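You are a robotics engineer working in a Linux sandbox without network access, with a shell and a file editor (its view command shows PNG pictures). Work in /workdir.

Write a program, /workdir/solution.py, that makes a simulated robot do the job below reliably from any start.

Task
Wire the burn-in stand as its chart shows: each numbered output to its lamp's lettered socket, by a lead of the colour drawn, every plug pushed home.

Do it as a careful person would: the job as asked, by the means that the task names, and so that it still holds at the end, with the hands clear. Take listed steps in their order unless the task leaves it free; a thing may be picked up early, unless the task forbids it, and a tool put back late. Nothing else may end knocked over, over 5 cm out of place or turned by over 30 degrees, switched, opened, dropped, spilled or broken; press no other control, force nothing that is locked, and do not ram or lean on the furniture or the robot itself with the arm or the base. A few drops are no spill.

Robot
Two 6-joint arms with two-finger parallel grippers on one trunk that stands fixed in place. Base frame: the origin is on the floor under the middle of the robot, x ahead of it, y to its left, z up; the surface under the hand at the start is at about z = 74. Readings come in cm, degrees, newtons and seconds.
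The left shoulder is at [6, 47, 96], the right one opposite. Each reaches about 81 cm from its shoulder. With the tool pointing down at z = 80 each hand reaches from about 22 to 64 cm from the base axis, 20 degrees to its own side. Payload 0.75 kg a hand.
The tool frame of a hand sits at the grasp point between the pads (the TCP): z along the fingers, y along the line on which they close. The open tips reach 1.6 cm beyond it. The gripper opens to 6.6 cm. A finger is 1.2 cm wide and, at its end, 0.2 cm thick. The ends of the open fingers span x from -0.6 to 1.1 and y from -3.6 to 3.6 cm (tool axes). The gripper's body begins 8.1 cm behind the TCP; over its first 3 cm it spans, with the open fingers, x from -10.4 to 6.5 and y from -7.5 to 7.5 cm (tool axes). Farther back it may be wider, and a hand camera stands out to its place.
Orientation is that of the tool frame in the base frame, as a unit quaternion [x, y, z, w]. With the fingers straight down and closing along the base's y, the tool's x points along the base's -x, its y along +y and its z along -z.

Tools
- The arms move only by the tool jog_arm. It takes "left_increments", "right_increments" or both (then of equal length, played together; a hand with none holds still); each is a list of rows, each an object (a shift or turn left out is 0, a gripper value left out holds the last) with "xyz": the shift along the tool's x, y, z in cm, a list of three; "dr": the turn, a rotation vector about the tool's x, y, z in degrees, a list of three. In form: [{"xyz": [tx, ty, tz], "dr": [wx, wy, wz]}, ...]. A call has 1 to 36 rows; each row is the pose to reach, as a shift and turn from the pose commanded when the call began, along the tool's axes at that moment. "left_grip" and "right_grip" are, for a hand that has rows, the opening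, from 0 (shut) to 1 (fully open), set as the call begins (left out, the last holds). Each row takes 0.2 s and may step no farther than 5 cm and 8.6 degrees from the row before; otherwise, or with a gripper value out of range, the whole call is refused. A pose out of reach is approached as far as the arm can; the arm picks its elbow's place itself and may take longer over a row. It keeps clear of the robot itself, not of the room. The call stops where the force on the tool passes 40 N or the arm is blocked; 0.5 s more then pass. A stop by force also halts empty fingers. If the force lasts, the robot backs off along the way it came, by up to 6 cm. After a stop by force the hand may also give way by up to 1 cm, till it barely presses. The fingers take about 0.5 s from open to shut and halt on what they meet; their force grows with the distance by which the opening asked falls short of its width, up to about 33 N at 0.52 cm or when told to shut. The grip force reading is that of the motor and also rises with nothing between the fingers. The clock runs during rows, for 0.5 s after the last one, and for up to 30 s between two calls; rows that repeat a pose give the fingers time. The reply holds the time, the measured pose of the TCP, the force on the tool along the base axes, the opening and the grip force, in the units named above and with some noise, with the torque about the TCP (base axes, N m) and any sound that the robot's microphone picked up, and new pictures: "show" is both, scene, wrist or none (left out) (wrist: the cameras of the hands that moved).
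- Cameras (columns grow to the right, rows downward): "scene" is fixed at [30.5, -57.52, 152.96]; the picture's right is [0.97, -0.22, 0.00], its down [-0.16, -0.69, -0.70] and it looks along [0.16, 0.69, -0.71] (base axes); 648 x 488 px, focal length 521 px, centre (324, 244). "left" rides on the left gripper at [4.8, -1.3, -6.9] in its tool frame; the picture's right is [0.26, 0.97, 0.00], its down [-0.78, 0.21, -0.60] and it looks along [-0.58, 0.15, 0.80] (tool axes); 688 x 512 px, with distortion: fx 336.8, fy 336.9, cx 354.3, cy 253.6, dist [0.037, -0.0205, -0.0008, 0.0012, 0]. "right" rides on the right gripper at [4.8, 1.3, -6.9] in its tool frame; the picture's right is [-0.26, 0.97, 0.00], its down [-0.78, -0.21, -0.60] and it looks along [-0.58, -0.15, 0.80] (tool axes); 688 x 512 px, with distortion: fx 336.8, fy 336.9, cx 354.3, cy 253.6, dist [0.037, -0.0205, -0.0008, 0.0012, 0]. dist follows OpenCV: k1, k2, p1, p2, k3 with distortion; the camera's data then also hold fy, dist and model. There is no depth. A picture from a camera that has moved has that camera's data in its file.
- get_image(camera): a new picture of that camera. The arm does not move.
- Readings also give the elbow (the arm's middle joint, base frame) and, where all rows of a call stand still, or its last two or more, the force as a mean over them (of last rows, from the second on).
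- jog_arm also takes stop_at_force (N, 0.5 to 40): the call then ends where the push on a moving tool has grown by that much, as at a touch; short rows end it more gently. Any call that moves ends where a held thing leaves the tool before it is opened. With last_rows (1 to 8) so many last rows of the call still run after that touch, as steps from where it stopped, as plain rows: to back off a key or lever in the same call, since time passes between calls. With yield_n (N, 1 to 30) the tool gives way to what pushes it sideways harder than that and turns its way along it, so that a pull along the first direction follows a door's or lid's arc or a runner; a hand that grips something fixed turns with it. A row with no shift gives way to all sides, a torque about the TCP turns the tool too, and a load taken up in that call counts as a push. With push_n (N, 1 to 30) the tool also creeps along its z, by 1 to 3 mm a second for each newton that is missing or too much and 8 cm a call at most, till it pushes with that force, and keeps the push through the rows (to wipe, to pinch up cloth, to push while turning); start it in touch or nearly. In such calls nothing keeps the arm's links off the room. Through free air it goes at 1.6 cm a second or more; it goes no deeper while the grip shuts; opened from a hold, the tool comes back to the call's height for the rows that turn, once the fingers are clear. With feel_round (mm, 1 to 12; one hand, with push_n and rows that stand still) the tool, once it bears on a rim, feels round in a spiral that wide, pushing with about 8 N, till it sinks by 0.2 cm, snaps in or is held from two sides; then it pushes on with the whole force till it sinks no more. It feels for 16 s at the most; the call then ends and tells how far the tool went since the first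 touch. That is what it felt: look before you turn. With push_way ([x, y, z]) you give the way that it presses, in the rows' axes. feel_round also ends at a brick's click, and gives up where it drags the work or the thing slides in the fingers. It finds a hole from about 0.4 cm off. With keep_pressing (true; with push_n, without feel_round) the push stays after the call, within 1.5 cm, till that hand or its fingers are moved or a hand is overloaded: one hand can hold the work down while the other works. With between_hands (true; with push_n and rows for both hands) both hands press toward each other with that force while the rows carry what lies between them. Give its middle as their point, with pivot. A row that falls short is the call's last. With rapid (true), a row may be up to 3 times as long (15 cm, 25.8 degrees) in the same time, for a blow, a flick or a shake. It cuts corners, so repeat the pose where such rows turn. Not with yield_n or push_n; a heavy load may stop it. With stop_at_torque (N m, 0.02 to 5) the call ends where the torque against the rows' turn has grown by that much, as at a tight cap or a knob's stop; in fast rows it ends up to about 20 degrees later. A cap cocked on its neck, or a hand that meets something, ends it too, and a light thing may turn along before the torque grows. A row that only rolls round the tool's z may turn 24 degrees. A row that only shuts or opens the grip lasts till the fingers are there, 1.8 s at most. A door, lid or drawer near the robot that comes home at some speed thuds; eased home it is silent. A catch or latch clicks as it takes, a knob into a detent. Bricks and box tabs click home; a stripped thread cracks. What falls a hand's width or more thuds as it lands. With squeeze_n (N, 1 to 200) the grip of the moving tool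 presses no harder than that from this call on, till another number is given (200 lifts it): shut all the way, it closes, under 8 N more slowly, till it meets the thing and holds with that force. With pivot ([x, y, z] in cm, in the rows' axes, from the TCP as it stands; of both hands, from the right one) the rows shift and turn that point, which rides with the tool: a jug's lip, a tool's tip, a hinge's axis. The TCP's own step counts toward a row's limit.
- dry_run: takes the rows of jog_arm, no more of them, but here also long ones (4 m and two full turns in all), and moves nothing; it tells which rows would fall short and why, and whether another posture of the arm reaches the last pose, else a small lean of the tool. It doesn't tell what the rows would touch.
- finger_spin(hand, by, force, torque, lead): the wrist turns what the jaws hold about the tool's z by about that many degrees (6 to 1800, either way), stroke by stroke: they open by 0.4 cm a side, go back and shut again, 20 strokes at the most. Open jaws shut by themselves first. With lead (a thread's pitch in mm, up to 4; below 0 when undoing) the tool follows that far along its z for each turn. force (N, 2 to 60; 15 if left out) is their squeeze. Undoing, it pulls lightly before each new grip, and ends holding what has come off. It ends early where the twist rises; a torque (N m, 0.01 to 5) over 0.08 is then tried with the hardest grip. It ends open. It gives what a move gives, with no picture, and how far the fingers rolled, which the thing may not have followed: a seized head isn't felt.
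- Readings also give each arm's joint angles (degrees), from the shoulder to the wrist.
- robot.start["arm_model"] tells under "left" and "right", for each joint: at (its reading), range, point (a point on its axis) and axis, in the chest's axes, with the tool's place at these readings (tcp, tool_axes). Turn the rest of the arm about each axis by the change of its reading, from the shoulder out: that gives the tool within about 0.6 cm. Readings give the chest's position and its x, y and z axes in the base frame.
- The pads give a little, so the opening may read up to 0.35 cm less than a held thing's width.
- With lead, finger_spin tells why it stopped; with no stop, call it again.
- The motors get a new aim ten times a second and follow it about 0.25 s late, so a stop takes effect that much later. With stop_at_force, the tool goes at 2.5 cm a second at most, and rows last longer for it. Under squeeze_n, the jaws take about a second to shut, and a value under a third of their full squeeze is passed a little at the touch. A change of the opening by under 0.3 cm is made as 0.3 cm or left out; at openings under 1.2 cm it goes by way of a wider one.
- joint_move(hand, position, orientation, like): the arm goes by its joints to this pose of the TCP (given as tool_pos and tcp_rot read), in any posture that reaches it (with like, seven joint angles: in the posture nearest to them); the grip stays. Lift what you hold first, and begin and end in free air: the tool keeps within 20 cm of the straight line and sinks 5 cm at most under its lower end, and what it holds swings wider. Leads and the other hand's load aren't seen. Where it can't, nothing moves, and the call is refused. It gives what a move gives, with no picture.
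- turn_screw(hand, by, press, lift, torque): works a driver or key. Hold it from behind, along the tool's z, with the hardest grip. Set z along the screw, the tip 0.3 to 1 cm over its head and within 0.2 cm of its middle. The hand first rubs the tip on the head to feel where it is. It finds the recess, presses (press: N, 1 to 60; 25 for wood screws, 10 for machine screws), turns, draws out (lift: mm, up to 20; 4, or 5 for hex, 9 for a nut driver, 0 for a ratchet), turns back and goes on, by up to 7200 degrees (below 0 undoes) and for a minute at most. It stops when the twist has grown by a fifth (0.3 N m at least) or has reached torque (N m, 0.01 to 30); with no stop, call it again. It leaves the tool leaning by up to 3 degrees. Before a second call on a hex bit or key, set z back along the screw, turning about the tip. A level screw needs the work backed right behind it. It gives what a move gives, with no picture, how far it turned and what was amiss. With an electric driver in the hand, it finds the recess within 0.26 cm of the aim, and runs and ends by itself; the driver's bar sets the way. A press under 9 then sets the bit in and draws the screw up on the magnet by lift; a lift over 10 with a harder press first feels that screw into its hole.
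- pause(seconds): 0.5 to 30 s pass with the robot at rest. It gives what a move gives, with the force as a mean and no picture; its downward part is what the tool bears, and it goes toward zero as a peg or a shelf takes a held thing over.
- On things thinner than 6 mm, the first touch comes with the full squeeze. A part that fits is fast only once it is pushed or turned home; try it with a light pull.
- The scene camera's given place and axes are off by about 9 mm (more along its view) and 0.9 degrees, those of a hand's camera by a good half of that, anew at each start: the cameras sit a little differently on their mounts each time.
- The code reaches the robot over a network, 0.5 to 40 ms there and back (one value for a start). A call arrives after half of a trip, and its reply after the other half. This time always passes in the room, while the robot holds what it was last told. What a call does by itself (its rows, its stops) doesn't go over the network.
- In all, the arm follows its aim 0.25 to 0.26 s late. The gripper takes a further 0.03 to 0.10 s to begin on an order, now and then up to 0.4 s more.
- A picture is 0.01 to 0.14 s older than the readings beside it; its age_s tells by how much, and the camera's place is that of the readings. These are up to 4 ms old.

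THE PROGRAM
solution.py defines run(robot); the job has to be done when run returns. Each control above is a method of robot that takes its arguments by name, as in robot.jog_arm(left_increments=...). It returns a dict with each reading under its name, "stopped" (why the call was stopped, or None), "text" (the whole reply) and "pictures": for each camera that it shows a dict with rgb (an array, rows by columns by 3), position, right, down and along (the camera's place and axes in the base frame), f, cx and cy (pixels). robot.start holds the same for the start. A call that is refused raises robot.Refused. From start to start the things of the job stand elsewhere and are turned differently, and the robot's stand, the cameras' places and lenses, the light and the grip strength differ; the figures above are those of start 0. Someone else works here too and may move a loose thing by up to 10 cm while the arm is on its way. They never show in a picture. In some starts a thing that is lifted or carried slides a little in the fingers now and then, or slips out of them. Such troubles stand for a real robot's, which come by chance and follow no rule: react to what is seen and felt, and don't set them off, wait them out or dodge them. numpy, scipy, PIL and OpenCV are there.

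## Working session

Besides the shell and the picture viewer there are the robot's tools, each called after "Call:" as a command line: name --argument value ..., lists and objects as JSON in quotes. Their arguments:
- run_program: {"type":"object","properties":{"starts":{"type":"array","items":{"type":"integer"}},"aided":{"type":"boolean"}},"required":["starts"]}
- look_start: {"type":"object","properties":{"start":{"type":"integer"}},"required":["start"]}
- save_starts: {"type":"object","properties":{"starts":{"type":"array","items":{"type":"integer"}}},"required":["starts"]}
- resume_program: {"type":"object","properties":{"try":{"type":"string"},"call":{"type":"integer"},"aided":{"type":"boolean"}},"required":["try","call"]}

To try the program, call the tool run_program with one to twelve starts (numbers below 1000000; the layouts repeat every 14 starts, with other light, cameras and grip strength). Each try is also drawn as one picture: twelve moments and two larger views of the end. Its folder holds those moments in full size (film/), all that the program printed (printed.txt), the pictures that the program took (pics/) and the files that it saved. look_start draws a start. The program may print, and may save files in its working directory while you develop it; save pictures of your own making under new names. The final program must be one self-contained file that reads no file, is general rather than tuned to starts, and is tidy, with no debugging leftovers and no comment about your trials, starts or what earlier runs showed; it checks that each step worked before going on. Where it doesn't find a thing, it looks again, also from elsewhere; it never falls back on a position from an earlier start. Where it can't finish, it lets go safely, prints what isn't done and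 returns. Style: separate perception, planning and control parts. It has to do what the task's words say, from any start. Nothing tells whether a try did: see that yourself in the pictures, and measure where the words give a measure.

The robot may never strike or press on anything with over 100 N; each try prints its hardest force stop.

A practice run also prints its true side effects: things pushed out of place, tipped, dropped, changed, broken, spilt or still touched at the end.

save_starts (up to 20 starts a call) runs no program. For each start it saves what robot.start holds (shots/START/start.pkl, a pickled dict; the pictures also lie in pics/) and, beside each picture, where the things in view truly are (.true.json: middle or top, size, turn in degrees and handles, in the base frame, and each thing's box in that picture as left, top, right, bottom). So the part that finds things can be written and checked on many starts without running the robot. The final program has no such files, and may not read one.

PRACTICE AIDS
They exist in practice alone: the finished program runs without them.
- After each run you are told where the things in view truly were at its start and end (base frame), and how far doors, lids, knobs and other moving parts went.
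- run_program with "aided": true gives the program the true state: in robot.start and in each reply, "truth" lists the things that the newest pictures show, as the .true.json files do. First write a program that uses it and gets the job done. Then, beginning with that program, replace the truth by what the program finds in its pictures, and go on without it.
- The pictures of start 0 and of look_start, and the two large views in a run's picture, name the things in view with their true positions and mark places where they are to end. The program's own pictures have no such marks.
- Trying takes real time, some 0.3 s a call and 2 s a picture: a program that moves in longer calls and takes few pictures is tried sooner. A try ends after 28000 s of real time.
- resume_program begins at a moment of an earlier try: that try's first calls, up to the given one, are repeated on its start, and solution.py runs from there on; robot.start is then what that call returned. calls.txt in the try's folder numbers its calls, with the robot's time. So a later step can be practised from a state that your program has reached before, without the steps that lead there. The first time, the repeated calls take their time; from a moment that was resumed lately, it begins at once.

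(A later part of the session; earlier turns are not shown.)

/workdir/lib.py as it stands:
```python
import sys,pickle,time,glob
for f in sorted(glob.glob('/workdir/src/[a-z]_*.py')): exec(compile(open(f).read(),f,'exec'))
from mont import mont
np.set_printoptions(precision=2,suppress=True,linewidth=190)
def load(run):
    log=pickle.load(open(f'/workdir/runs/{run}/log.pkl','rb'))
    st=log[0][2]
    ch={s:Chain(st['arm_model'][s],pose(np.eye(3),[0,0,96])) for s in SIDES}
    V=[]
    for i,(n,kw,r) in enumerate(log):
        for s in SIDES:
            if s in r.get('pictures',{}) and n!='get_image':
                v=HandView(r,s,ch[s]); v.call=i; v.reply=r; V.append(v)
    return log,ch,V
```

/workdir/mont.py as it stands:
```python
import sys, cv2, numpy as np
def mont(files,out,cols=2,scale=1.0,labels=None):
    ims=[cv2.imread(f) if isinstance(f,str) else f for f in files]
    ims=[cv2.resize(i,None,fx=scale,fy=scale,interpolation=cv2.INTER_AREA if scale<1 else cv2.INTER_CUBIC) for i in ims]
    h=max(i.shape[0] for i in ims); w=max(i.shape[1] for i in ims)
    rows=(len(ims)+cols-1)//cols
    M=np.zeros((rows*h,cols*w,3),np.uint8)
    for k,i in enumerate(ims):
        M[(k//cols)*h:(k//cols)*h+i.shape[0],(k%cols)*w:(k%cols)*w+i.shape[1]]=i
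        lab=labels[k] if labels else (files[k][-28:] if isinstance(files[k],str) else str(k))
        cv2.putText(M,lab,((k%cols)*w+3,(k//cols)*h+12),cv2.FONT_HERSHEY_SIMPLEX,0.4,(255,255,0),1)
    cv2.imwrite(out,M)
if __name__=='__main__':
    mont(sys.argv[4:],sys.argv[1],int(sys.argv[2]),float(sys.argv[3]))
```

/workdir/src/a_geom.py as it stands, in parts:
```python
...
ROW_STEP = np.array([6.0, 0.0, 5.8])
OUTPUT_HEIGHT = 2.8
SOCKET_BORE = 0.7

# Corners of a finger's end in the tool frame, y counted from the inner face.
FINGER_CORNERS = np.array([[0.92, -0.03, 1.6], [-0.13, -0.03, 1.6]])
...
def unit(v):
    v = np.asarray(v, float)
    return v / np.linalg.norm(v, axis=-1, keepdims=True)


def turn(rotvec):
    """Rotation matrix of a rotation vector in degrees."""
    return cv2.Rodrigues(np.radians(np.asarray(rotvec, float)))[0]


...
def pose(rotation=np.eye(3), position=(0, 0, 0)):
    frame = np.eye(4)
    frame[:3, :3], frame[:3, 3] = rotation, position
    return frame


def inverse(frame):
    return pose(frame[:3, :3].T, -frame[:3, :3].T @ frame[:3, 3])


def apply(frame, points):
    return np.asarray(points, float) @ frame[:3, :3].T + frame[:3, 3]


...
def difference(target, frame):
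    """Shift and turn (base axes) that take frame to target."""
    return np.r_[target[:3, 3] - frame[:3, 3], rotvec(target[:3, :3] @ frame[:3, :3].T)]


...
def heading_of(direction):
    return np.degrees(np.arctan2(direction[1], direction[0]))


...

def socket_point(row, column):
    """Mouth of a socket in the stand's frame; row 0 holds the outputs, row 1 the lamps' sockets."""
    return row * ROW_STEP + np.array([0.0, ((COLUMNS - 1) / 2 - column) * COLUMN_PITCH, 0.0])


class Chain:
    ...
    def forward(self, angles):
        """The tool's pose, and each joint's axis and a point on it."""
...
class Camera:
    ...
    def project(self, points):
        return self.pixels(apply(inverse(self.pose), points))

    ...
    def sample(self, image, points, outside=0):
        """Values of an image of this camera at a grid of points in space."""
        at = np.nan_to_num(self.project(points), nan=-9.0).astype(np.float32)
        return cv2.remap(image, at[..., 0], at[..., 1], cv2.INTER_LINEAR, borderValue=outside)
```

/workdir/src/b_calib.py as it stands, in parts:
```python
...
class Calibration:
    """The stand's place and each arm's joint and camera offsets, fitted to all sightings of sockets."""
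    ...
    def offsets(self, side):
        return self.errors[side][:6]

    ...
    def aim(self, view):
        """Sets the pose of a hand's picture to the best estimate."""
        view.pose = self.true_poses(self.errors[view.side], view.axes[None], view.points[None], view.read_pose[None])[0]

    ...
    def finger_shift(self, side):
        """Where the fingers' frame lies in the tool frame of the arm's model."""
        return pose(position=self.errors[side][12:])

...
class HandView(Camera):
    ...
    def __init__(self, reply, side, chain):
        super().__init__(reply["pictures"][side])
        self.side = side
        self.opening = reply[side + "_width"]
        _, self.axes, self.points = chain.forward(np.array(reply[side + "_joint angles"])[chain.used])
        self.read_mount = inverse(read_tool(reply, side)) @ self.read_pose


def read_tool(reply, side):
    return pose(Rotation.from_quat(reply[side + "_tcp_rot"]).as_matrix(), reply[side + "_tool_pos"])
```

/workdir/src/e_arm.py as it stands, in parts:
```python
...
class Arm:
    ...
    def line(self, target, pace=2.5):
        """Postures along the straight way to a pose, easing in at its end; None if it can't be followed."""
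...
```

View /workdir/tmp/m.png

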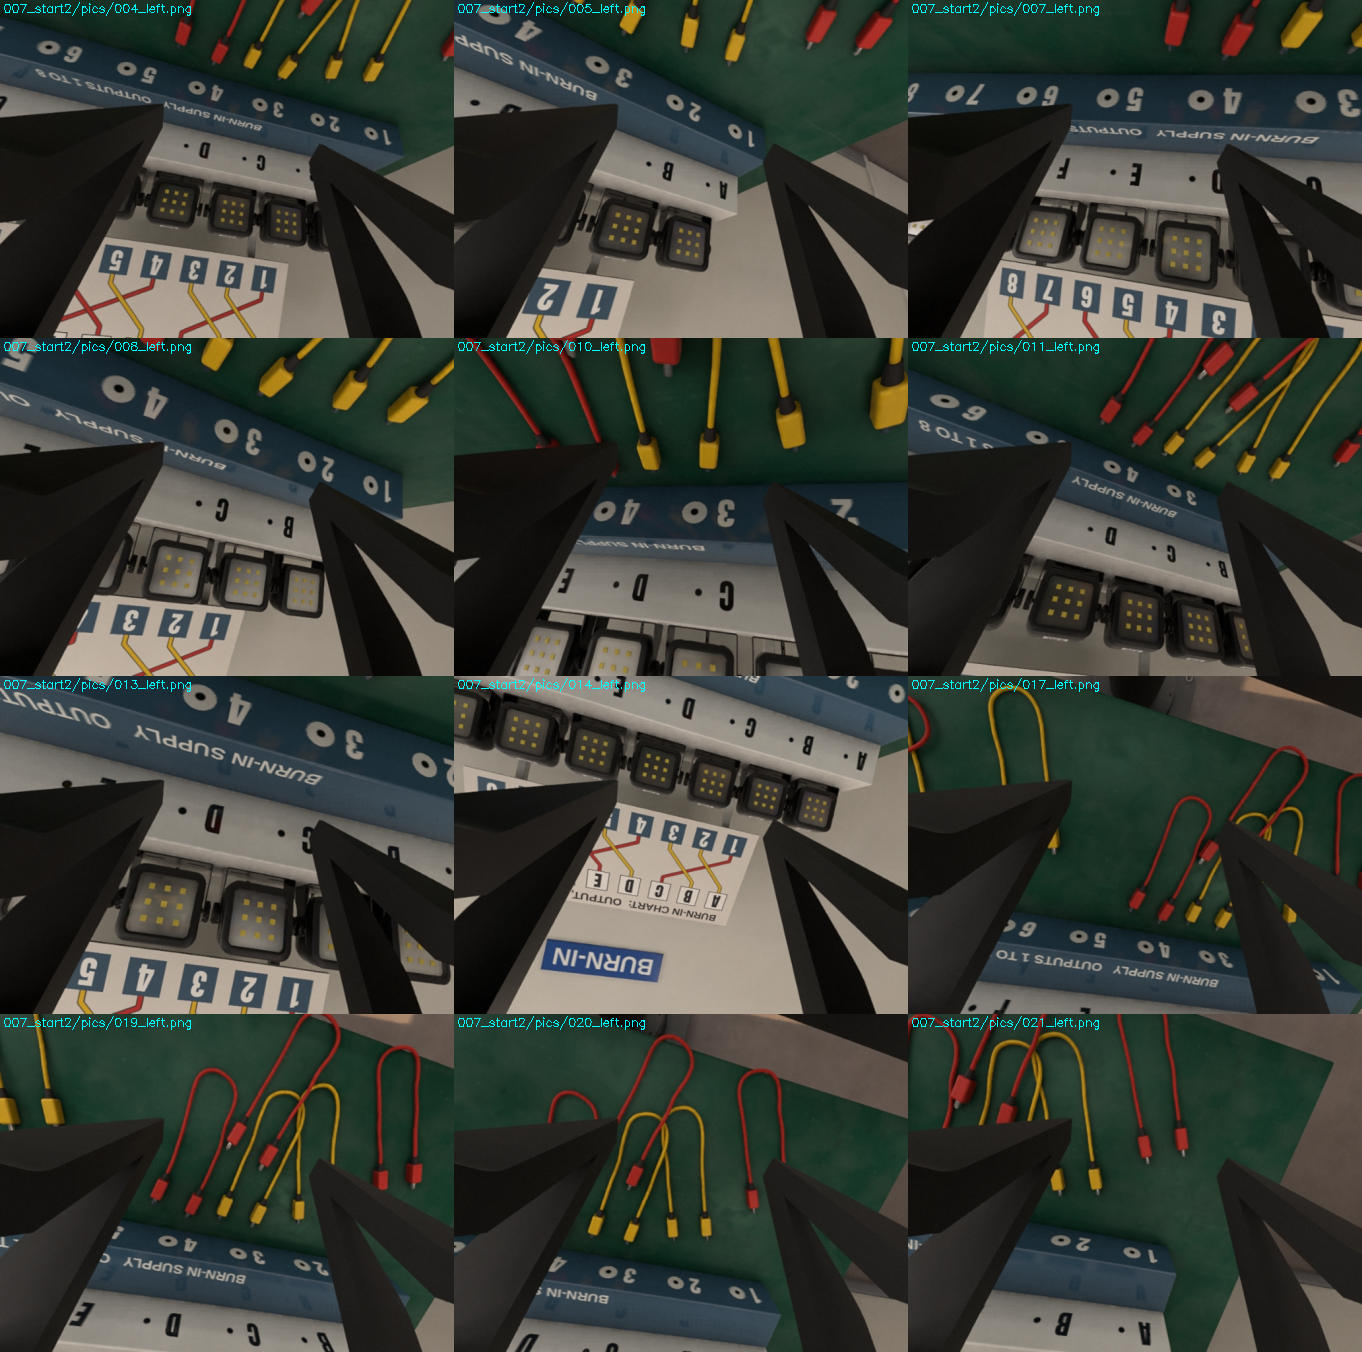

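```bash
cd /workdir && python3 mont.py tmp/m.png 2 1.0 runs/007_start2/pics/{050,051}_right.png runs/007_start2/pics/{019,020}_left.png; cat > tmp/t.py <<'E'
exec(open('lib.py').read())
for run in ['007_start2','007_start3','007_start6','007_start11']:
    log,ch,V=load(run)
    T={}
    for n,kw,r in log:
        for t in r.get('truth',[]):
            key=(t['name'],tuple(np.round(t.get('centre',t.get('middle',[0,0,0])),0)))
            T[key]=t
    print(run,pickle.load(open(f'runs/{run}/cal.pkl','rb'))[0])
    if run=='007_start2':
        for k,t in sorted(T.items(),key=lambda kv:-kv[0][1][1]): print({a:b for a,b in t.items() if 'box' not in a})
E
python3 tmp/t.py
```

```text
007_start2 [50.9   6.89 77.04  0.81]
{'name': 'red plug', 'centre': [35.1, 40.3, 74.6], 'size': [1.3, 1.3, 4.6], 'yaw': -65.0, 'tilt': 90, 'foot_top_z': [74.0, 75.3]}
{'name': 'red plug', 'centre': [37.1, 36.2, 74.6], 'size': [1.3, 1.3, 4.6], 'yaw': -65.0, 'tilt': 90, 'foot_top_z': [74.0, 75.3]}
{'name': 'red lead', 'centre': [27.8, 34.3, 74.3], 'corners': [[22.0, 33.3, 74.2], [23.7, 30.0, 74.2], [35.2, 35.3, 74.6], [33.3, 39.4, 74.6]], 'top_z': 74.7}
{'name': 'yellow plug', 'centre': [42.5, 31.1, 74.6], 'size': [1.3, 1.3, 4.6], 'yaw': -70.0, 'tilt': 90, 'foot_top_z': [74.0, 75.3]}
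{'name': 'yellow plug', 'centre': [43.6, 26.6, 74.6], 'size': [1.3, 1.3, 4.6], 'yaw': -72.0, 'tilt': 90, 'foot_top_z': [74.0, 75.3]}
{'name': 'yellow lead', 'centre': [34.3, 26.0, 74.4], 'corners': [[28.3, 25.4, 74.4], [29.7, 22.4, 74.7], [41.7, 26.0, 74.6], [40.5, 30.4, 74.7]], 'top_z': 74.7}
{'name': 'red lead', 'centre': [27.9, 20.6, 74.6], 'corners': [[21.9, 20.3, 74.2], [34.0, 16.5, 74.7], [35.5, 20.8, 74.9], [23.0, 23.8, 74.7]], 'top_z': 75.1}
{'name': 'yellow plug', 'centre': [45.4, 21.4, 74.7], 'size': [1.3, 1.3, 4.6], 'yaw': -99.0, 'tilt': 90, 'foot_top_z': [74.0, 75.3]}
{'name': 'red plug', 'centre': [37.5, 20.4, 74.8], 'size': [1.3, 1.3, 4.6], 'yaw': -103.0, 'tilt': 85, 'foot_top_z': [73.9, 75.6]}
{'name': 'yellow lead', 'centre': [36.2, 20.3, 74.4], 'corners': [[30.5, 19.2, 74.2], [43.3, 17.0, 74.7], [43.4, 21.7, 74.6], [30.7, 22.5, 74.3]], 'top_z': 74.7}
{'name': 'yellow plug', 'centre': [45.4, 16.8, 74.6], 'size': [1.3, 1.3, 4.6], 'yaw': -98.0, 'tilt': 90, 'foot_top_z': [74.0, 75.3]}
{'name': 'red plug', 'centre': [36.0, 15.8, 74.6], 'size': [1.3, 1.3, 4.6], 'yaw': -107.0, 'tilt': 90, 'foot_top_z': [74.0, 75.3]}
{'name': 'red plug', 'centre': [46.0, 12.8, 74.6], 'size': [1.3, 1.3, 4.6], 'yaw': -103.0, 'tilt': 90, 'foot_top_z': [74.0, 75.3]}
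{'name': 'red lead', 'centre': [36.3, 12.0, 74.3], 'corners': [[30.4, 10.7, 74.2], [42.9, 8.8, 74.6], [43.9, 13.3, 74.6], [31.1, 14.3, 74.2]], 'top_z': 74.7}
{'name': 'red plug', 'centre': [44.9, 8.3, 74.6], 'size': [1.3, 1.3, 4.6], 'yaw': -103.0, 'tilt': 90, 'foot_top_z': [74.0, 75.3]}
{'name': 'yellow plug', 'centre': [40.7, -16.9, 74.6], 'size': [1.3, 1.3, 4.6], 'yaw': -73.0, 'tilt': 90, 'foot_top_z': [74.0, 75.3]}
{'name': 'yellow plug', 'centre': [42.3, -21.2, 74.6], 'size': [1.3, 1.3, 4.6], 'yaw': -77.0, 'tilt': 90, 'foot_top_z': [74.0, 75.3]}
{'name': 'yellow lead', 'centre': [32.7, -21.8, 74.3], 'corners': [[26.8, -22.1, 74.2], [27.8, -25.2, 74.2], [40.3, -21.6, 74.7], [38.8, -17.5, 74.6]], 'top_z': 74.7}
007_start3 [50.27  6.42 77.02  0.34]
007_start6 [50.18 -8.67 76.86  0.09]
007_start11 [ 50.26 -13.71  76.95   0.28]
```

View /workdir/tmp/m.png

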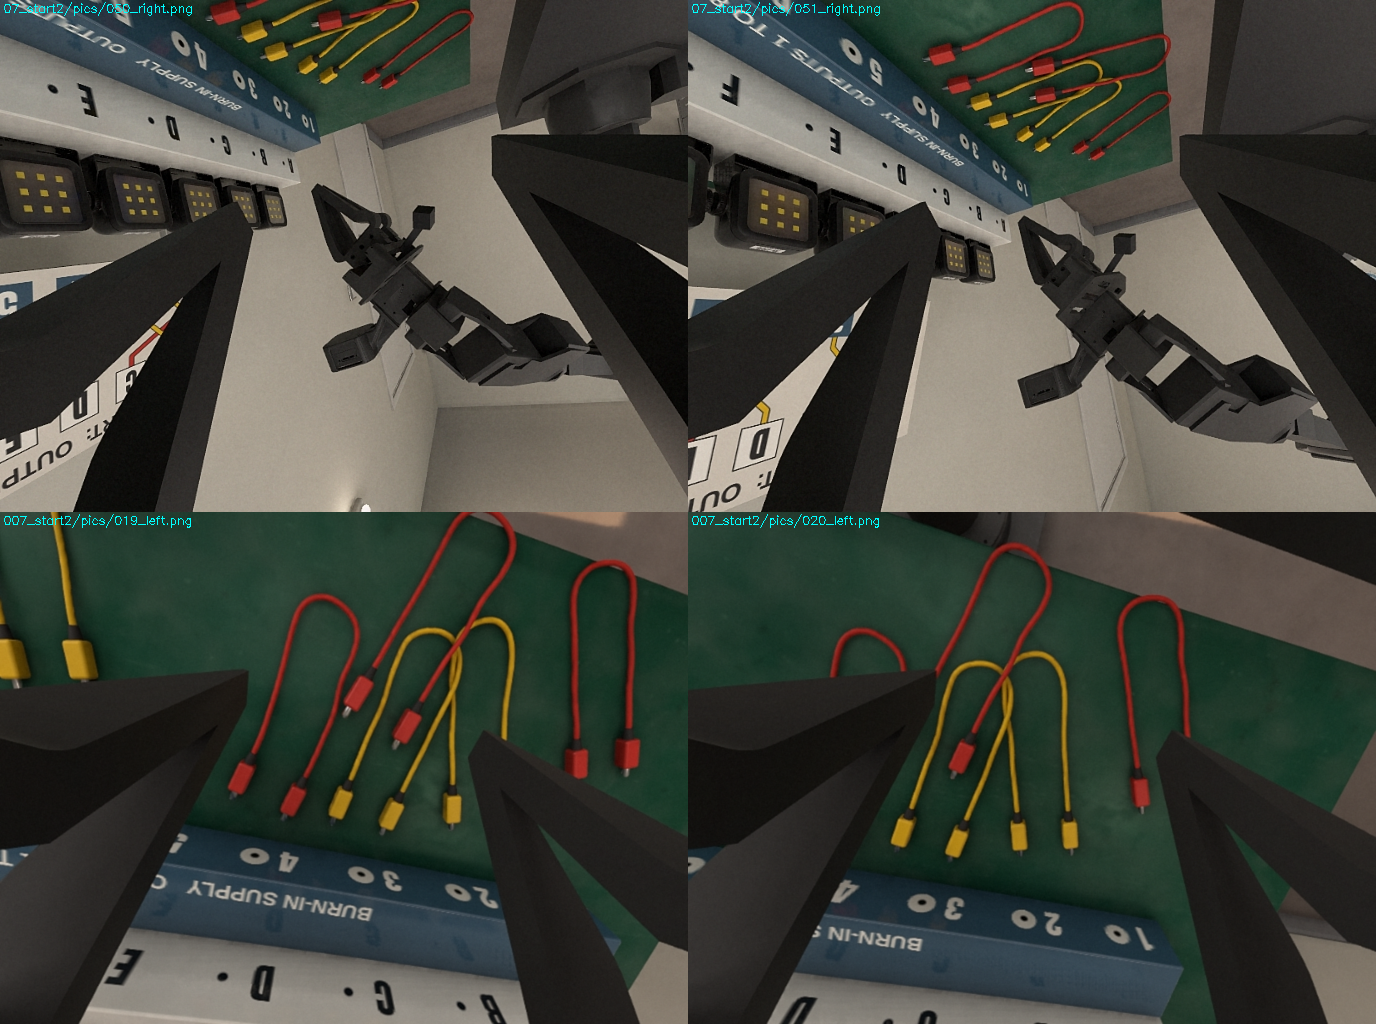

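```bash
cd /workdir && sed -i 's/^OUTPUT_HEIGHT = 2.8/OUTPUT_HEIGHT = 3.0/' src/a_geom.py && cat >> lib.py <<'E'
def loadcal(run):
    log,ch,V=load(run)
    C=Calibration(); C.place,C.errors=pickle.load(open(f'/workdir/runs/{run}/cal.pkl','rb'))
    for v in V: C.aim(v)
    return log,ch,V,C
def true_tool(r,s,ch,C):
    q=np.array(r[s+'_joint angles'])[ch[s].used]
    return ch[s].forward(q+C.offsets(s))[0]@C.finger_shift(s)
E
cat > tmp/t.py <<'E'
exec(open('lib.py').read())
log,ch,V,C=loadcal('007_start2')
ims=[]
for v in V[-2:]:
    T=true_tool(v.reply,'left',ch,C)
    s=20
    xs=np.arange(-18,14,1/s); zs=np.arange(-30,4,1/s)
    G=np.zeros((len(zs),len(xs),3)); G[...,0]=xs[None]; G[...,2]=zs[:,None]
    im=v.sample(v.rgb,apply(T,G))[...,::-1].copy()
    im=np.clip(im*1.6,0,255).astype(np.uint8)
    for x in range(-18,14,2):
        cv2.line(im,(int((x+18)*s),0),(int((x+18)*s),im.shape[0]),(0,200,255) if x else (0,0,255),1); cv2.putText(im,str(x),(int((x+18)*s),25),0,0.4,(255,0,0))
    for z in range(-30,4,2):
        cv2.line(im,(0,int((z+30)*s)),(im.shape[1],int((z+30)*s)),(0,200,255) if z else (0,0,255),1); cv2.putText(im,str(z),(0,int((z+30)*s)),0,0.4,(255,0,0))
    ims.append(im)
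mont(ims,'tmp/m.png',2,1.0)
E
python3 tmp/t.py
```

```text
(no output)
```

View /workdir/tmp/m.png

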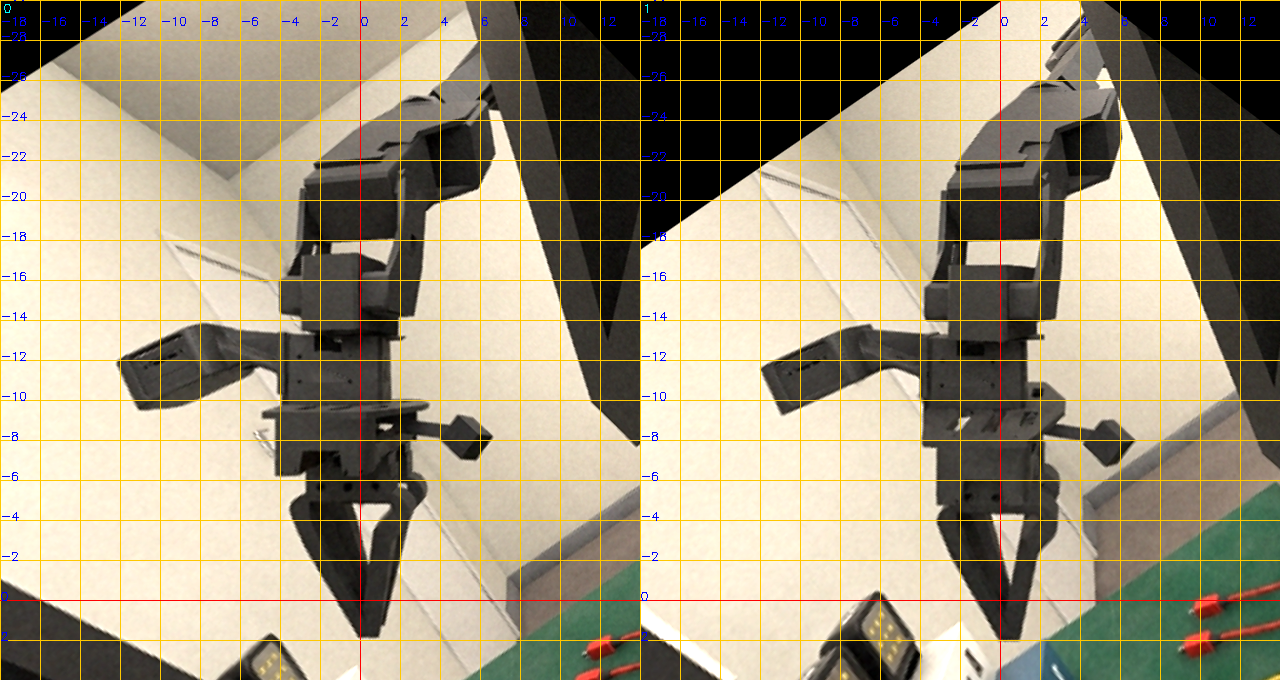

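```bash
cd /workdir
python3 mont.py tmp/m.png 3 0.66 runs/006_start0/pics/0{4[7-9],5?,6?}_left.png; ls runs/006_start0/pics | tail -40 | grep png | tr '\n' ' '
cat > tmp/t.py <<'E'
exec(open('lib.py').read())
# chroma scatter for all start pictures
H=[]
for st in range(14):
    s=pickle.load(open(f'shots/{st}/start.pkl','rb'))
    for cam in ('left','right'):
        rgb=cv2.GaussianBlur(s['pictures'][cam]['rgb'],(0,0),0.8).astype(np.float32).reshape(-1,3)
        R,G,B=rgb.T; S=R+G+B+10
        a=(R-G)/S; b=(G-B)/S
        h=np.histogram2d(b,a,bins=200,range=[[-.3,.7],[-.4,.6]])[0]
        im=cv2.applyColorMap(np.clip(np.log1p(h)*35,0,255).astype(np.uint8),cv2.COLORMAP_INFERNO)
        cv2.line(im,(80,0),(80,200),(0,255,0)); cv2.line(im,(0,60),(200,60),(0,255,0))
        H.append(im)
        def med(m): return np.median(rgb[m],0).astype(int) if m.sum()>20 else None
        print(st,cam,'red',med((a>.3)&(b<.1)),'yel',med(b>.25),'green',med(a<-.08),'finger',np.median(s['pictures'][cam]['rgb'][400:440,60:100].reshape(-1,3),0))
mont(H,'tmp/h.png',7,1.0)
E
python3 tmp/t.py
```

```text
027_right.png 029_right.png 030_right.png 038_left.png 040_left.png 046_left.png 047_left.png 048_left.png 048_scene.png 054_left.png 060_left.png 066_left.png 067_left.png 067_scene.png 068_left.png 068_scene.png 069_left.png 069_scene.png 070_left.png 070_scene.png 0 left red [124  43  36] yel [145 118  32] green [32 58 45] finger [29. 27. 24.]
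0 right red [135  47  39] yel [148 123  34] green [38 68 54] finger [33. 59. 46.]
1 left red [143  49  39] yel [187 150  41] green [36 65 50] finger [44.  42.5 35. ]
1 right red [160  56  47] yel [192 155  44] green [46 81 65] finger [70. 70. 69.]
2 left red [125  40  32] yel [133 104  28] green [30 56 42] finger [37. 35. 33.]
2 right red [143  47  39] yel [129 104  28] green [36 63 49] finger [34. 59. 45.]
3 left red [133  46  39] yel [151 122  33] green [34 62 47] finger [63.5 79.  91. ]
3 right red [142  46  37] yel [163 130  35] green [38 67 52] finger [25. 24. 22.]
4 left red [128  47  38] yel [140 114  34] green [35 64 49] finger [38. 38. 36.]
4 right red [144  52  42] yel [144 122  36] green [41 73 57] finger [29. 28. 26.]
5 left red [144  42  37] yel [175 139  35] green [37 67 53] finger [50. 65. 75.]
5 right red [113  37  28] yel [122  96  26] green [32 54 40] finger [164. 150. 132.]
6 left red [133  45  35] yel [161 126  34] green [36 64 47] finger [37. 36. 33.]
6 right red [125  41  31] yel [144 114  30] green [35 62 46] finger [22. 20. 17.]
7 left red [176  65  59] yel [207 179  51] green [44 82 69] finger [38. 40. 39.]
7 right red [144  52  43] yel [157 132  39] green [37 70 55] finger [25. 27. 25.]
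8 left red [119  40  31] yel [136 109  29] green [32 58 43] finger [31. 29. 26.]
8 right red [104  35  29] yel [113  92  26] green [28 50 38] finger [138. 132. 116.]
9 left red [151  52  44] yel [185 148  39] green [37 66 52] finger [43. 40. 37.]
9 right red [133  43  35] yel [142 111  30] green [36 60 46] finger [72. 65. 58.]
10 left red [132  48  40] yel [157 131  36] green [36 66 53] finger [31. 31. 28.]
10 right red [125  43  36] yel [152 124  33] green [33 60 48] finger [22. 22. 20.]
11 left red [129  42  35] yel [151 123  34] green [33 62 48] finger [88.  86.  78.5]
11 right red [150  50  43] yel [153 127  37] green [37 66 52] finger [67.5 65.  57. ]
12 left red [143  47  40] yel [184 149  41] green [35 63 51] finger [29. 29. 28.]
12 right red [136  48  39] yel [153 125  36] green [39 70 54] finger [35. 57. 43.]
13 left red [120  44  36] yel [141 120  33] green [31 62 48] finger [24. 26. 25.]
13 right red [122  44  35] yel [140 116  32] green [34 62 47] finger [88. 86. 75.]
```

View /workdir/tmp/m.png

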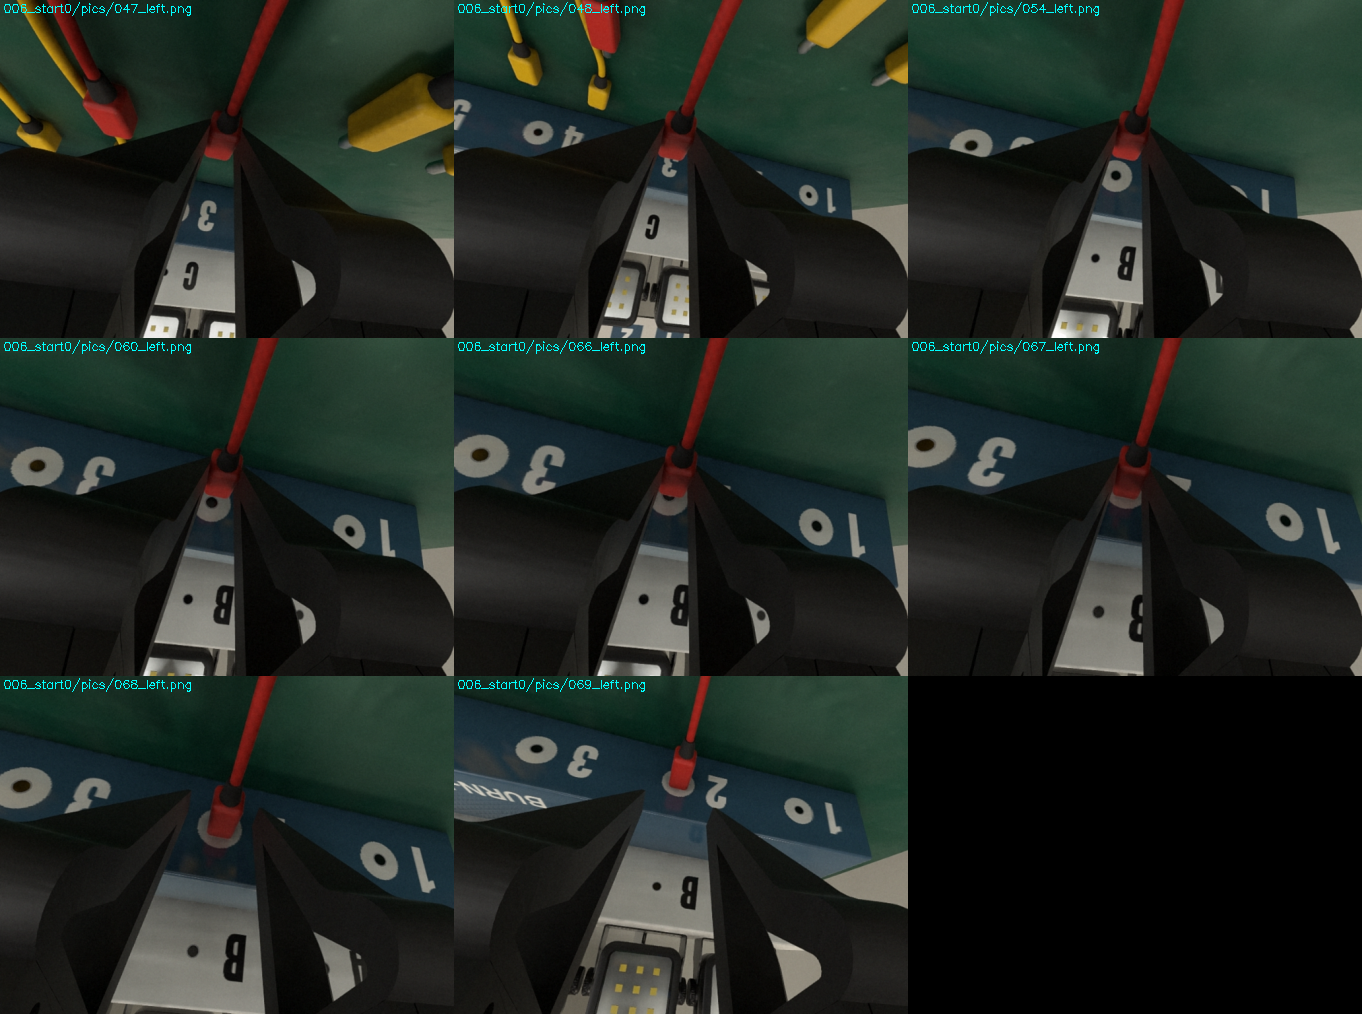

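View /workdir/tmp/h.png

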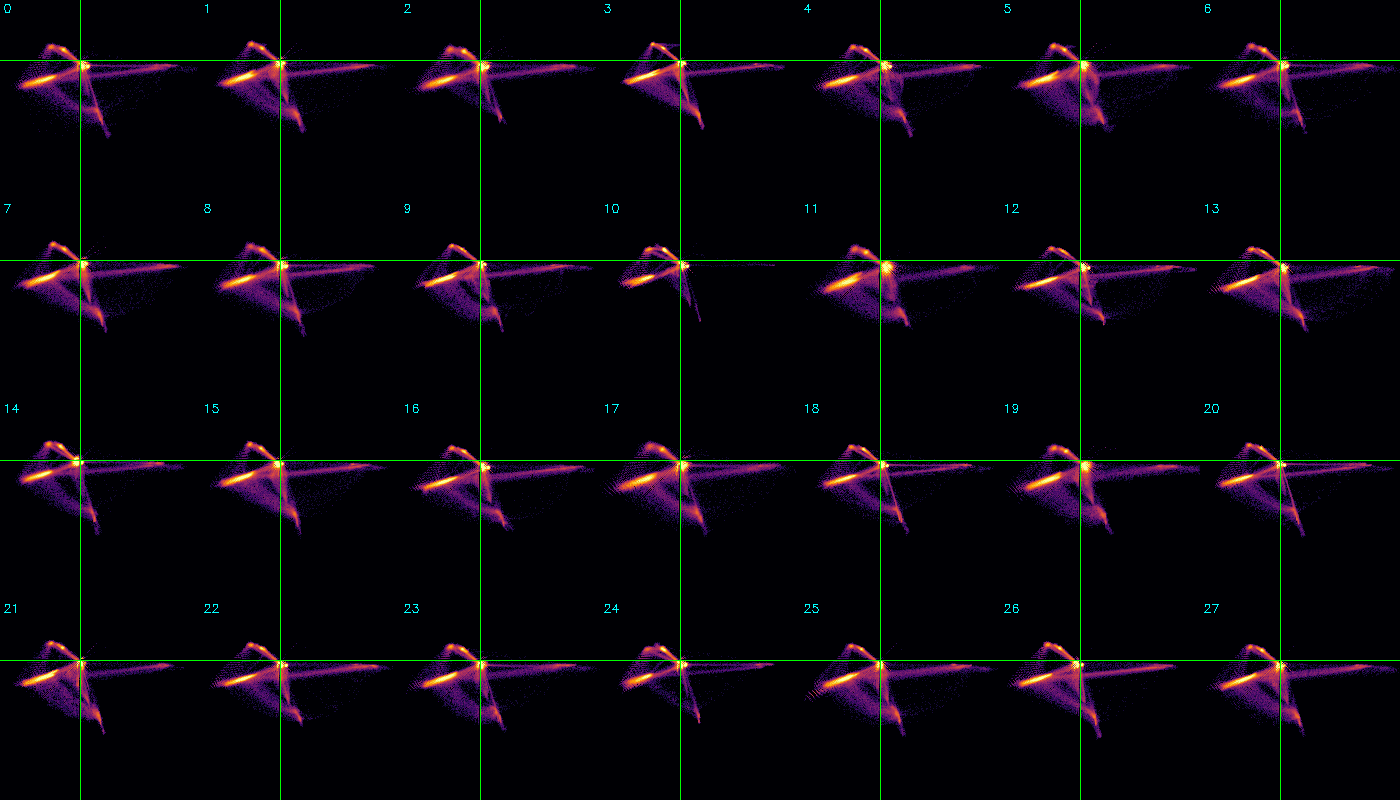

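```bash
cd /workdir && python3 - <<'E'
s=open('src/a_geom.py').read()
s=s.replace('''# Corners of a finger's end''','''# A plug, in its own frame: origin amid the square body, x toward the pin, z up.
COLOURS = ("red", "yellow")
BODY_HALF = np.array([1.2, 0.65, 0.65])
BODY_BEVEL = 0.15
PIN_TIP = 2.2
BOOT_END = -2.3
CORD_LENGTH = 28.5
CORD_RADIUS = 0.22

# Corners of a finger's end''')
s=s.replace('''def socket_point(''','''def plug_rotation(heading, pitch=0.0):
    return turn([0, 0, heading]) @ turn([0, -pitch, 0])


def socket_point(''')
open('src/a_geom.py','w').write(s)
E
cat > src/c_leads.py <<'E'


# ---------------------------------------------------------------- perception: plugs and cords

def ramp(value, low, high):
    return np.clip((value - low) / (high - low), 0, 1).astype(np.float32)


def colour_maps(rgb):
    """Four maps from 0 to 1: red, yellow, black, and clear (not hidden by a gripper)."""
    red, green, blue = np.moveaxis(cv2.GaussianBlur(rgb.astype(np.float32), (0, 0), 0.6), 2, 0)
    total = red + green + blue + 10
    redness, yellowness = (red - green) / total, (green - blue) / total
    warm = ramp(redness + yellowness, 0.13, 0.29)
    yellow = ramp(yellowness - 0.45 * redness, 0.03, 0.09)
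    black = ramp(cv2.GaussianBlur(redness, (0, 0), 1.0), -0.10, -0.05) * (1 - warm) * ramp(total, 260, 190)
    hidden = cv2.morphologyEx((black > 0.5).astype(np.uint8), cv2.MORPH_OPEN, np.ones((9, 9), np.uint8))
    clear = np.maximum(1 - cv2.dilate(hidden, np.ones((3, 3), np.uint8)), warm > 0.9)
    return np.dstack([warm * (1 - yellow), warm * yellow, black, clear]).astype(np.float32)


def evidence(views, points):
    """How well the pictures bear out red, yellow and black at points in space, and how many pictures see each."""
    flat = np.reshape(points, (-1, 3))
    grid = np.resize(flat, (-(-len(flat) // 1000), 1000, 3))
    hits, seen = np.zeros((2, len(flat), 3))
    for view in views:
        values = view.sample(view.maps, grid).reshape(-1, 4)[:len(flat)]
        hits += values[:, :3]
        seen[:, :2] += values[:, 3:] * (1 - 0.7 * values[:, 1::-1])
        seen[:, 2] += np.maximum(values[:, 2], values[:, 3])
    share = np.clip((hits + 0.05) / (seen + 0.15), 0, 1)
    return share.reshape(np.shape(points)), seen[:, :2].max(1).reshape(np.shape(points)[:-1])


class Plug:
    def __init__(self, colour, frame, quality=1.0, socket=None):
        self.colour, self.frame, self.quality, self.socket = colour, frame, quality, socket
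        self.mate, self.cord = None, None

    @property
    def centre(self):
        return self.frame[:3, 3]

    @property
    def heading(self):
        return heading_of(self.frame[:3, 0])

    @property
    def tail(self):
        return apply(self.frame, [BOOT_END, 0, 0])


def body_distance(view, frame, pixels):
    """Signed distance of pixels from the outline of a plug's body, in cm at the plug."""
    corners = np.array(list(itertools.product((-1, 1), repeat=3))) * (BODY_HALF - BODY_BEVEL)
    outline = view.project(apply(frame, corners))
    if np.isnan(outline).any():
        return np.full(len(pixels), 9.0)
    outline = outline[cv2.convexHull(outline.astype(np.float32), returnPoints=False).ravel()]
    edges = np.roll(outline, -1, 0) - outline
    normals = unit(np.column_stack([edges[:, 1], -edges[:, 0]]))
    distance = (pixels @ normals.T - (outline * normals).sum(1)).max(1)
    return distance * apply(inverse(view.pose), frame[:3, 3])[2] / view.matrix[0, 0] - BODY_BEVEL


def body_samples(view, colour, frame, band):
    """Pixels on and around a plug's body, with their colour values and weights."""
    centre, depth = view.project(frame[:3, 3]), apply(inverse(view.pose), frame[:3, 3])[2]
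    if np.isnan(centre).any() or depth < 3:
        return None
    scale = view.matrix[0, 0] / depth
    reach, stride = int((2.0 + band) * scale), max(1, int(0.07 * scale))
    pixels = np.mgrid[-reach:reach + 1:stride, -reach:reach + 1:stride].reshape(2, -1).T + centre.astype(int)
    pixels = pixels[((pixels >= 0) & (pixels < view.rgb.shape[1::-1])).all(1)]
    pixels = pixels[body_distance(view, frame, pixels) < band]
    values = view.maps[pixels[:, 1], pixels[:, 0]]
    weights = values[:, 3] * (1 - values[:, 1 - colour]) * (1 - 0.8 * values[:, 2])
    if weights.sum() < 30:
        return None
    return view, pixels.astype(float), values[:, colour], weights * stride / scale


def fit_body(views, colour, frame, spread, bands=(0.8, 0.35)):
    """Fits a plug's body to its outlines. spread: how far it may shift and turn, along and about its own axes.

    Returns the pose, how well the outlines match (0 to 1) and the area that was compared.
    """
    spread, step = np.asarray(spread, float), np.zeros(6)
    match = area = 0.0

    def placed(values):
        return frame @ pose(turn(values[3:] * spread[3:]), values[:3] * spread[:3])

    for band in bands:
        samples = [s for s in (body_samples(view, colour, placed(step), band) for view in views) if s is not None]
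        if not samples:
            return frame, 0.0, 0.0
        seen, weights = (np.concatenate([s[n] for s in samples]) for n in (2, 3))

        def drawn(values):
            distance = np.concatenate([body_distance(s[0], placed(values), s[1]) for s in samples])
            return 0.5 - 0.5 * np.tanh(distance / (0.25 * band))

        def residuals(values):
            return np.r_[(drawn(values) - seen) * weights / 0.04, values]

        step = least_squares(residuals, step, diff_step=None, x_scale=1.0, xtol=1e-3, ftol=1e-3, max_nfev=15).x
        model = drawn(step)
        area = (model * weights ** 2).sum()
        match = (np.minimum(model, seen) * weights ** 2).sum() / max((np.maximum(model, seen) * weights ** 2).sum(), 1e-6)
    return placed(step), match, area
E
python3 - <<'E'
s=open('/workdir/src/b_calib.py').read()
s=s.replace('''        self.read_mount = inverse(read_tool(reply, side)) @ self.read_pose
''','''        self.read_mount = inverse(read_tool(reply, side)) @ self.read_pose
        self.maps = colour_maps(self.rgb)
''')
open('/workdir/src/b_calib.py','w').write(s)
E
cat >> lib.py <<'E'
def truths(log):
    T={}
    for n,kw,r in log:
        for t in r.get('truth',[]):
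            if 'plug' in t['name']: T[tuple(np.round(t['centre'][:2],0))]=t
    return list(T.values())
def truth_frame(t):
    F=pose(plug_rotation(t['yaw']+90),t['centre']); F[2,3]=74.65
    return F@pose(position=[0.8,0,0])
def topdown(views,z,x0=18,x1=60,y0=-55,y1=55,s=10):
    xs=np.arange(x1,x0,-1/s); ys=np.arange(y1,y0,-1/s)
    G=np.zeros((len(xs),len(ys),3)); G[...,0]=xs[:,None]; G[...,1]=ys[None]; G[...,2]=z
    acc=np.zeros(G.shape); W=np.zeros(G.shape[:2])
    for v in views:
        w=v.sample(v.maps,G)[...,3]*(1/np.linalg.norm(G-v.pose[:3,3],axis=2))**6*1e8
        acc+=v.sample(v.rgb,G)*w[...,None]; W+=w
    im=np.clip(1.3*acc/(W[...,None]+1e-9),0,255).astype(np.uint8)[...,::-1].copy()
    px=lambda p:(int(round((y1-p[1])*s)),int(round((x1-p[0])*s)))
    return im,px,G
E
cat > tmp/t.py <<'E'
exec(open('lib.py').read())
log,ch,V,C=loadcal('007_start2')
S=[v for v in V if abs(v.pose[2,2])>0.9 and v.call>0]
print([v.call for v in S])
im,px,G=topdown(S,74.5)
t=time.time(); E,seen=evidence(S,G); print(time.time()-t)
e=np.dstack([E[...,2]*0.6,E[...,1],E[...,0]+E[...,1]]).clip(0,1)*255
v=S[1]; m=v.maps
mm=(np.dstack([1-m[...,3],m[...,1]+0.4*m[...,2],m[...,0]+m[...,1]]).clip(0,1)*255).astype(np.uint8)
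mont([im,e.astype(np.uint8),mm],'tmp/m.png',1,1.0)
for t in truths(log):
    F=truth_frame(t); c=COLOURS.index(t['name'].split()[0]); t0=time.time()
    G,q,a=fit_body(S,c,F,[1,1,.5,5,10,20])
    print(t['name'],t['centre'],difference(G,F),round(q,2),round(a,1),round(time.time()-t0,2))
E
python3 tmp/t.py
```

```text
[12, 13, 14, 15, 16, 27, 28, 29, 30, 31]
0.2997431755065918
red plug [37.5, 20.4, 74.8] [-0.49  0.58  0.29  7.    5.63  1.47] 0.89 12.5 0.08
red plug [36.0, 15.8, 74.6] [-0.5   0.58  0.4   2.33 14.28  3.51] 0.8 13.4 0.06
yellow plug [42.5, 31.1, 74.6] [-0.57  0.27  0.15  0.3  -0.92  0.63] 0.88 11.5 0.05
yellow plug [43.6, 26.6, 74.6] [-0.5   0.33  0.23  6.17  4.6   2.08] 0.89 11.5 0.04
yellow plug [40.7, -16.9, 74.6] [ 0.12  0.3   0.05 -2.44  5.87 -0.5 ] 0.87 12.0 0.04
yellow plug [42.3, -21.2, 74.6] [ 0.17  0.44  0.   11.17  2.8   2.16] 0.89 12.3 0.05
red plug [35.1, 40.3, 74.6] [-0.69  0.07  0.14 -0.78  2.42  1.7 ] 0.88 13.9 0.05
red plug [37.1, 36.2, 74.6] [-0.66  0.08  0.16 -6.46 -0.93  0.8 ] 0.92 14.1 0.06
yellow plug [45.4, 21.4, 74.7] [ -0.46   0.66   0.2  -14.78  -1.65  -1.61] 0.89 12.8 0.05
yellow plug [45.4, 16.8, 74.6] [-0.49  0.56  0.26 -0.94  0.1   0.95] 0.85 12.1 0.06
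red plug [46.0, 12.8, 74.6] [ -0.42   0.65   0.26 -13.77  -1.44  -3.5 ] 0.92 8.1 0.05
red plug [44.9, 8.3, 74.6] [-0.29  0.66  0.22  3.19  1.3   0.28] 0.9 9.6 0.06
```

View /workdir/tmp/m.png

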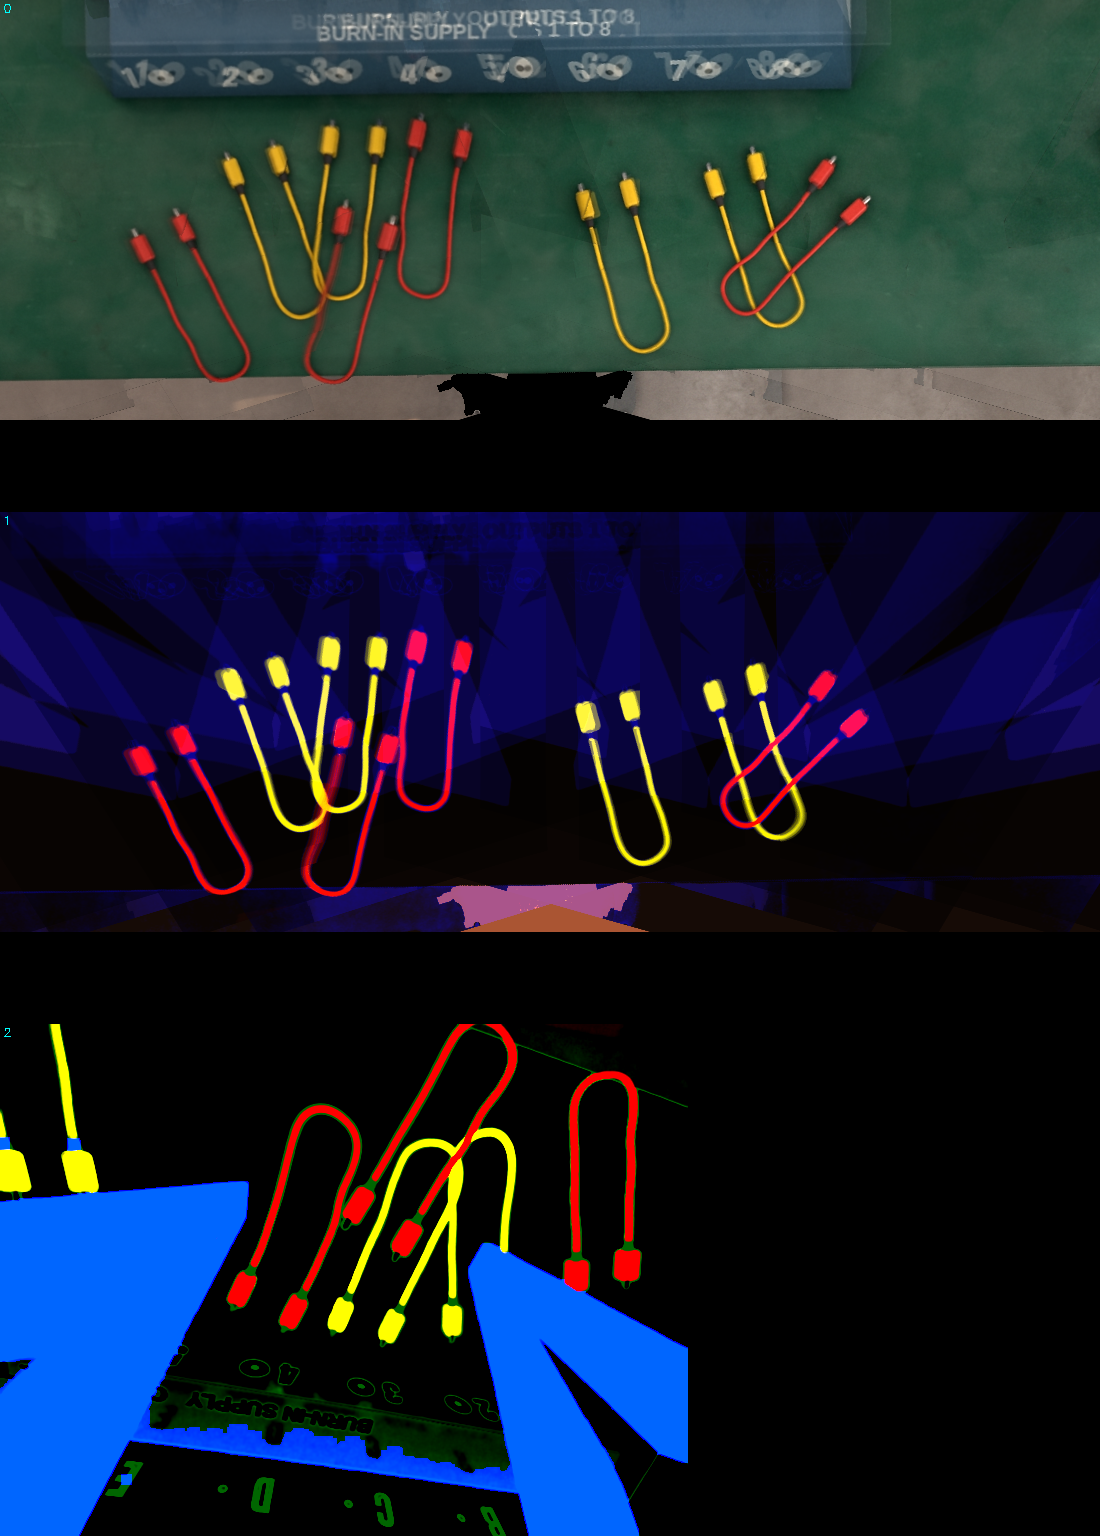

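```bash
cd /workdir && cat > tmp/t.py <<'E'
exec(open('lib.py').read())
D=[]
for run in ['007_start2','007_start3','007_start6','007_start11']:
    log,ch,V,C=loadcal(run)
    S=[v for v in V if v.call>0][:-2]
    for t in truths(log):
        F=truth_frame(t); c=COLOURS.index(t['name'].split()[0])
        G,q,a=fit_body(S,c,F,[1,1,.5,2,10,20])
        if q>0.8: D.append((S,c,G,C.table,run))
print(len(D))
def score():
    r=[fit_body(S,c,G,[1,1,.5,2,10,20],bands=(0.35,)) for S,c,G,_,_ in D[::2]]
    return np.mean([x[1] for x in r]),np.mean([x[0][2,3]-d[3] for x,d in zip(r,D[::2])])
for L in (1.1,1.15,1.2,1.25):
  for W in (0.6,0.65,0.7):
    for b in (0.05,0.15,0.25):
        BODY_HALF=np.array([L,W,W]); BODY_BEVEL=b; print(L,W,b,np.round(score(),3).tolist(),end=' | ')
    print()
E
python3 tmp/t.py
```

```text
45
1.1 0.6 0.05 [0.846, 0.737] | 1.1 0.6 0.15 [0.802, 0.762] | 1.1 0.6 0.25 [0.754, 0.799] | 
1.1 0.65 0.05 [0.882, 0.723] | 1.1 0.65 0.15 [0.851, 0.737] | 1.1 0.65 0.25 [0.81, 0.754] | 
1.1 0.7 0.05 [0.893, 0.714] | 1.1 0.7 0.15 [0.878, 0.73] | 1.1 0.7 0.25 [0.851, 0.742] | 
1.15 0.6 0.05 [0.868, 0.725] | 1.15 0.6 0.15 [0.826, 0.75] | 1.15 0.6 0.25 [0.779, 0.783] | 
1.15 0.65 0.05 [0.902, 0.711] | 1.15 0.65 0.15 [0.874, 0.726] | 1.15 0.65 0.25 [0.835, 0.746] | 
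1.15 0.7 0.05 [0.906, 0.7] | 1.15 0.7 0.15 [0.898, 0.718] | 1.15 0.7 0.25 [0.875, 0.731] | 
1.2 0.6 0.05 [0.885, 0.713] | 1.2 0.6 0.15 [0.847, 0.738] | 1.2 0.6 0.25 [0.801, 0.769] | 
1.2 0.65 0.05 [0.916, 0.699] | 1.2 0.65 0.15 [0.894, 0.715] | 1.2 0.65 0.25 [0.857, 0.735] | 
1.2 0.7 0.05 [0.915, 0.687] | 1.2 0.7 0.15 [0.914, 0.705] | 1.2 0.7 0.25 [0.896, 0.72] | 
1.25 0.6 0.05 [0.898, 0.702] | 1.25 0.6 0.15 [0.864, 0.725] | 1.25 0.6 0.25 [0.821, 0.753] | 
1.25 0.65 0.05 [0.924, 0.687] | 1.25 0.65 0.15 [0.909, 0.703] | 1.25 0.65 0.25 [0.877, 0.723] | 
1.25 0.7 0.05 [0.918, 0.674] | 1.25 0.7 0.15 [0.924, 0.692] | 1.25 0.7 0.25 [0.913, 0.707] | 
```

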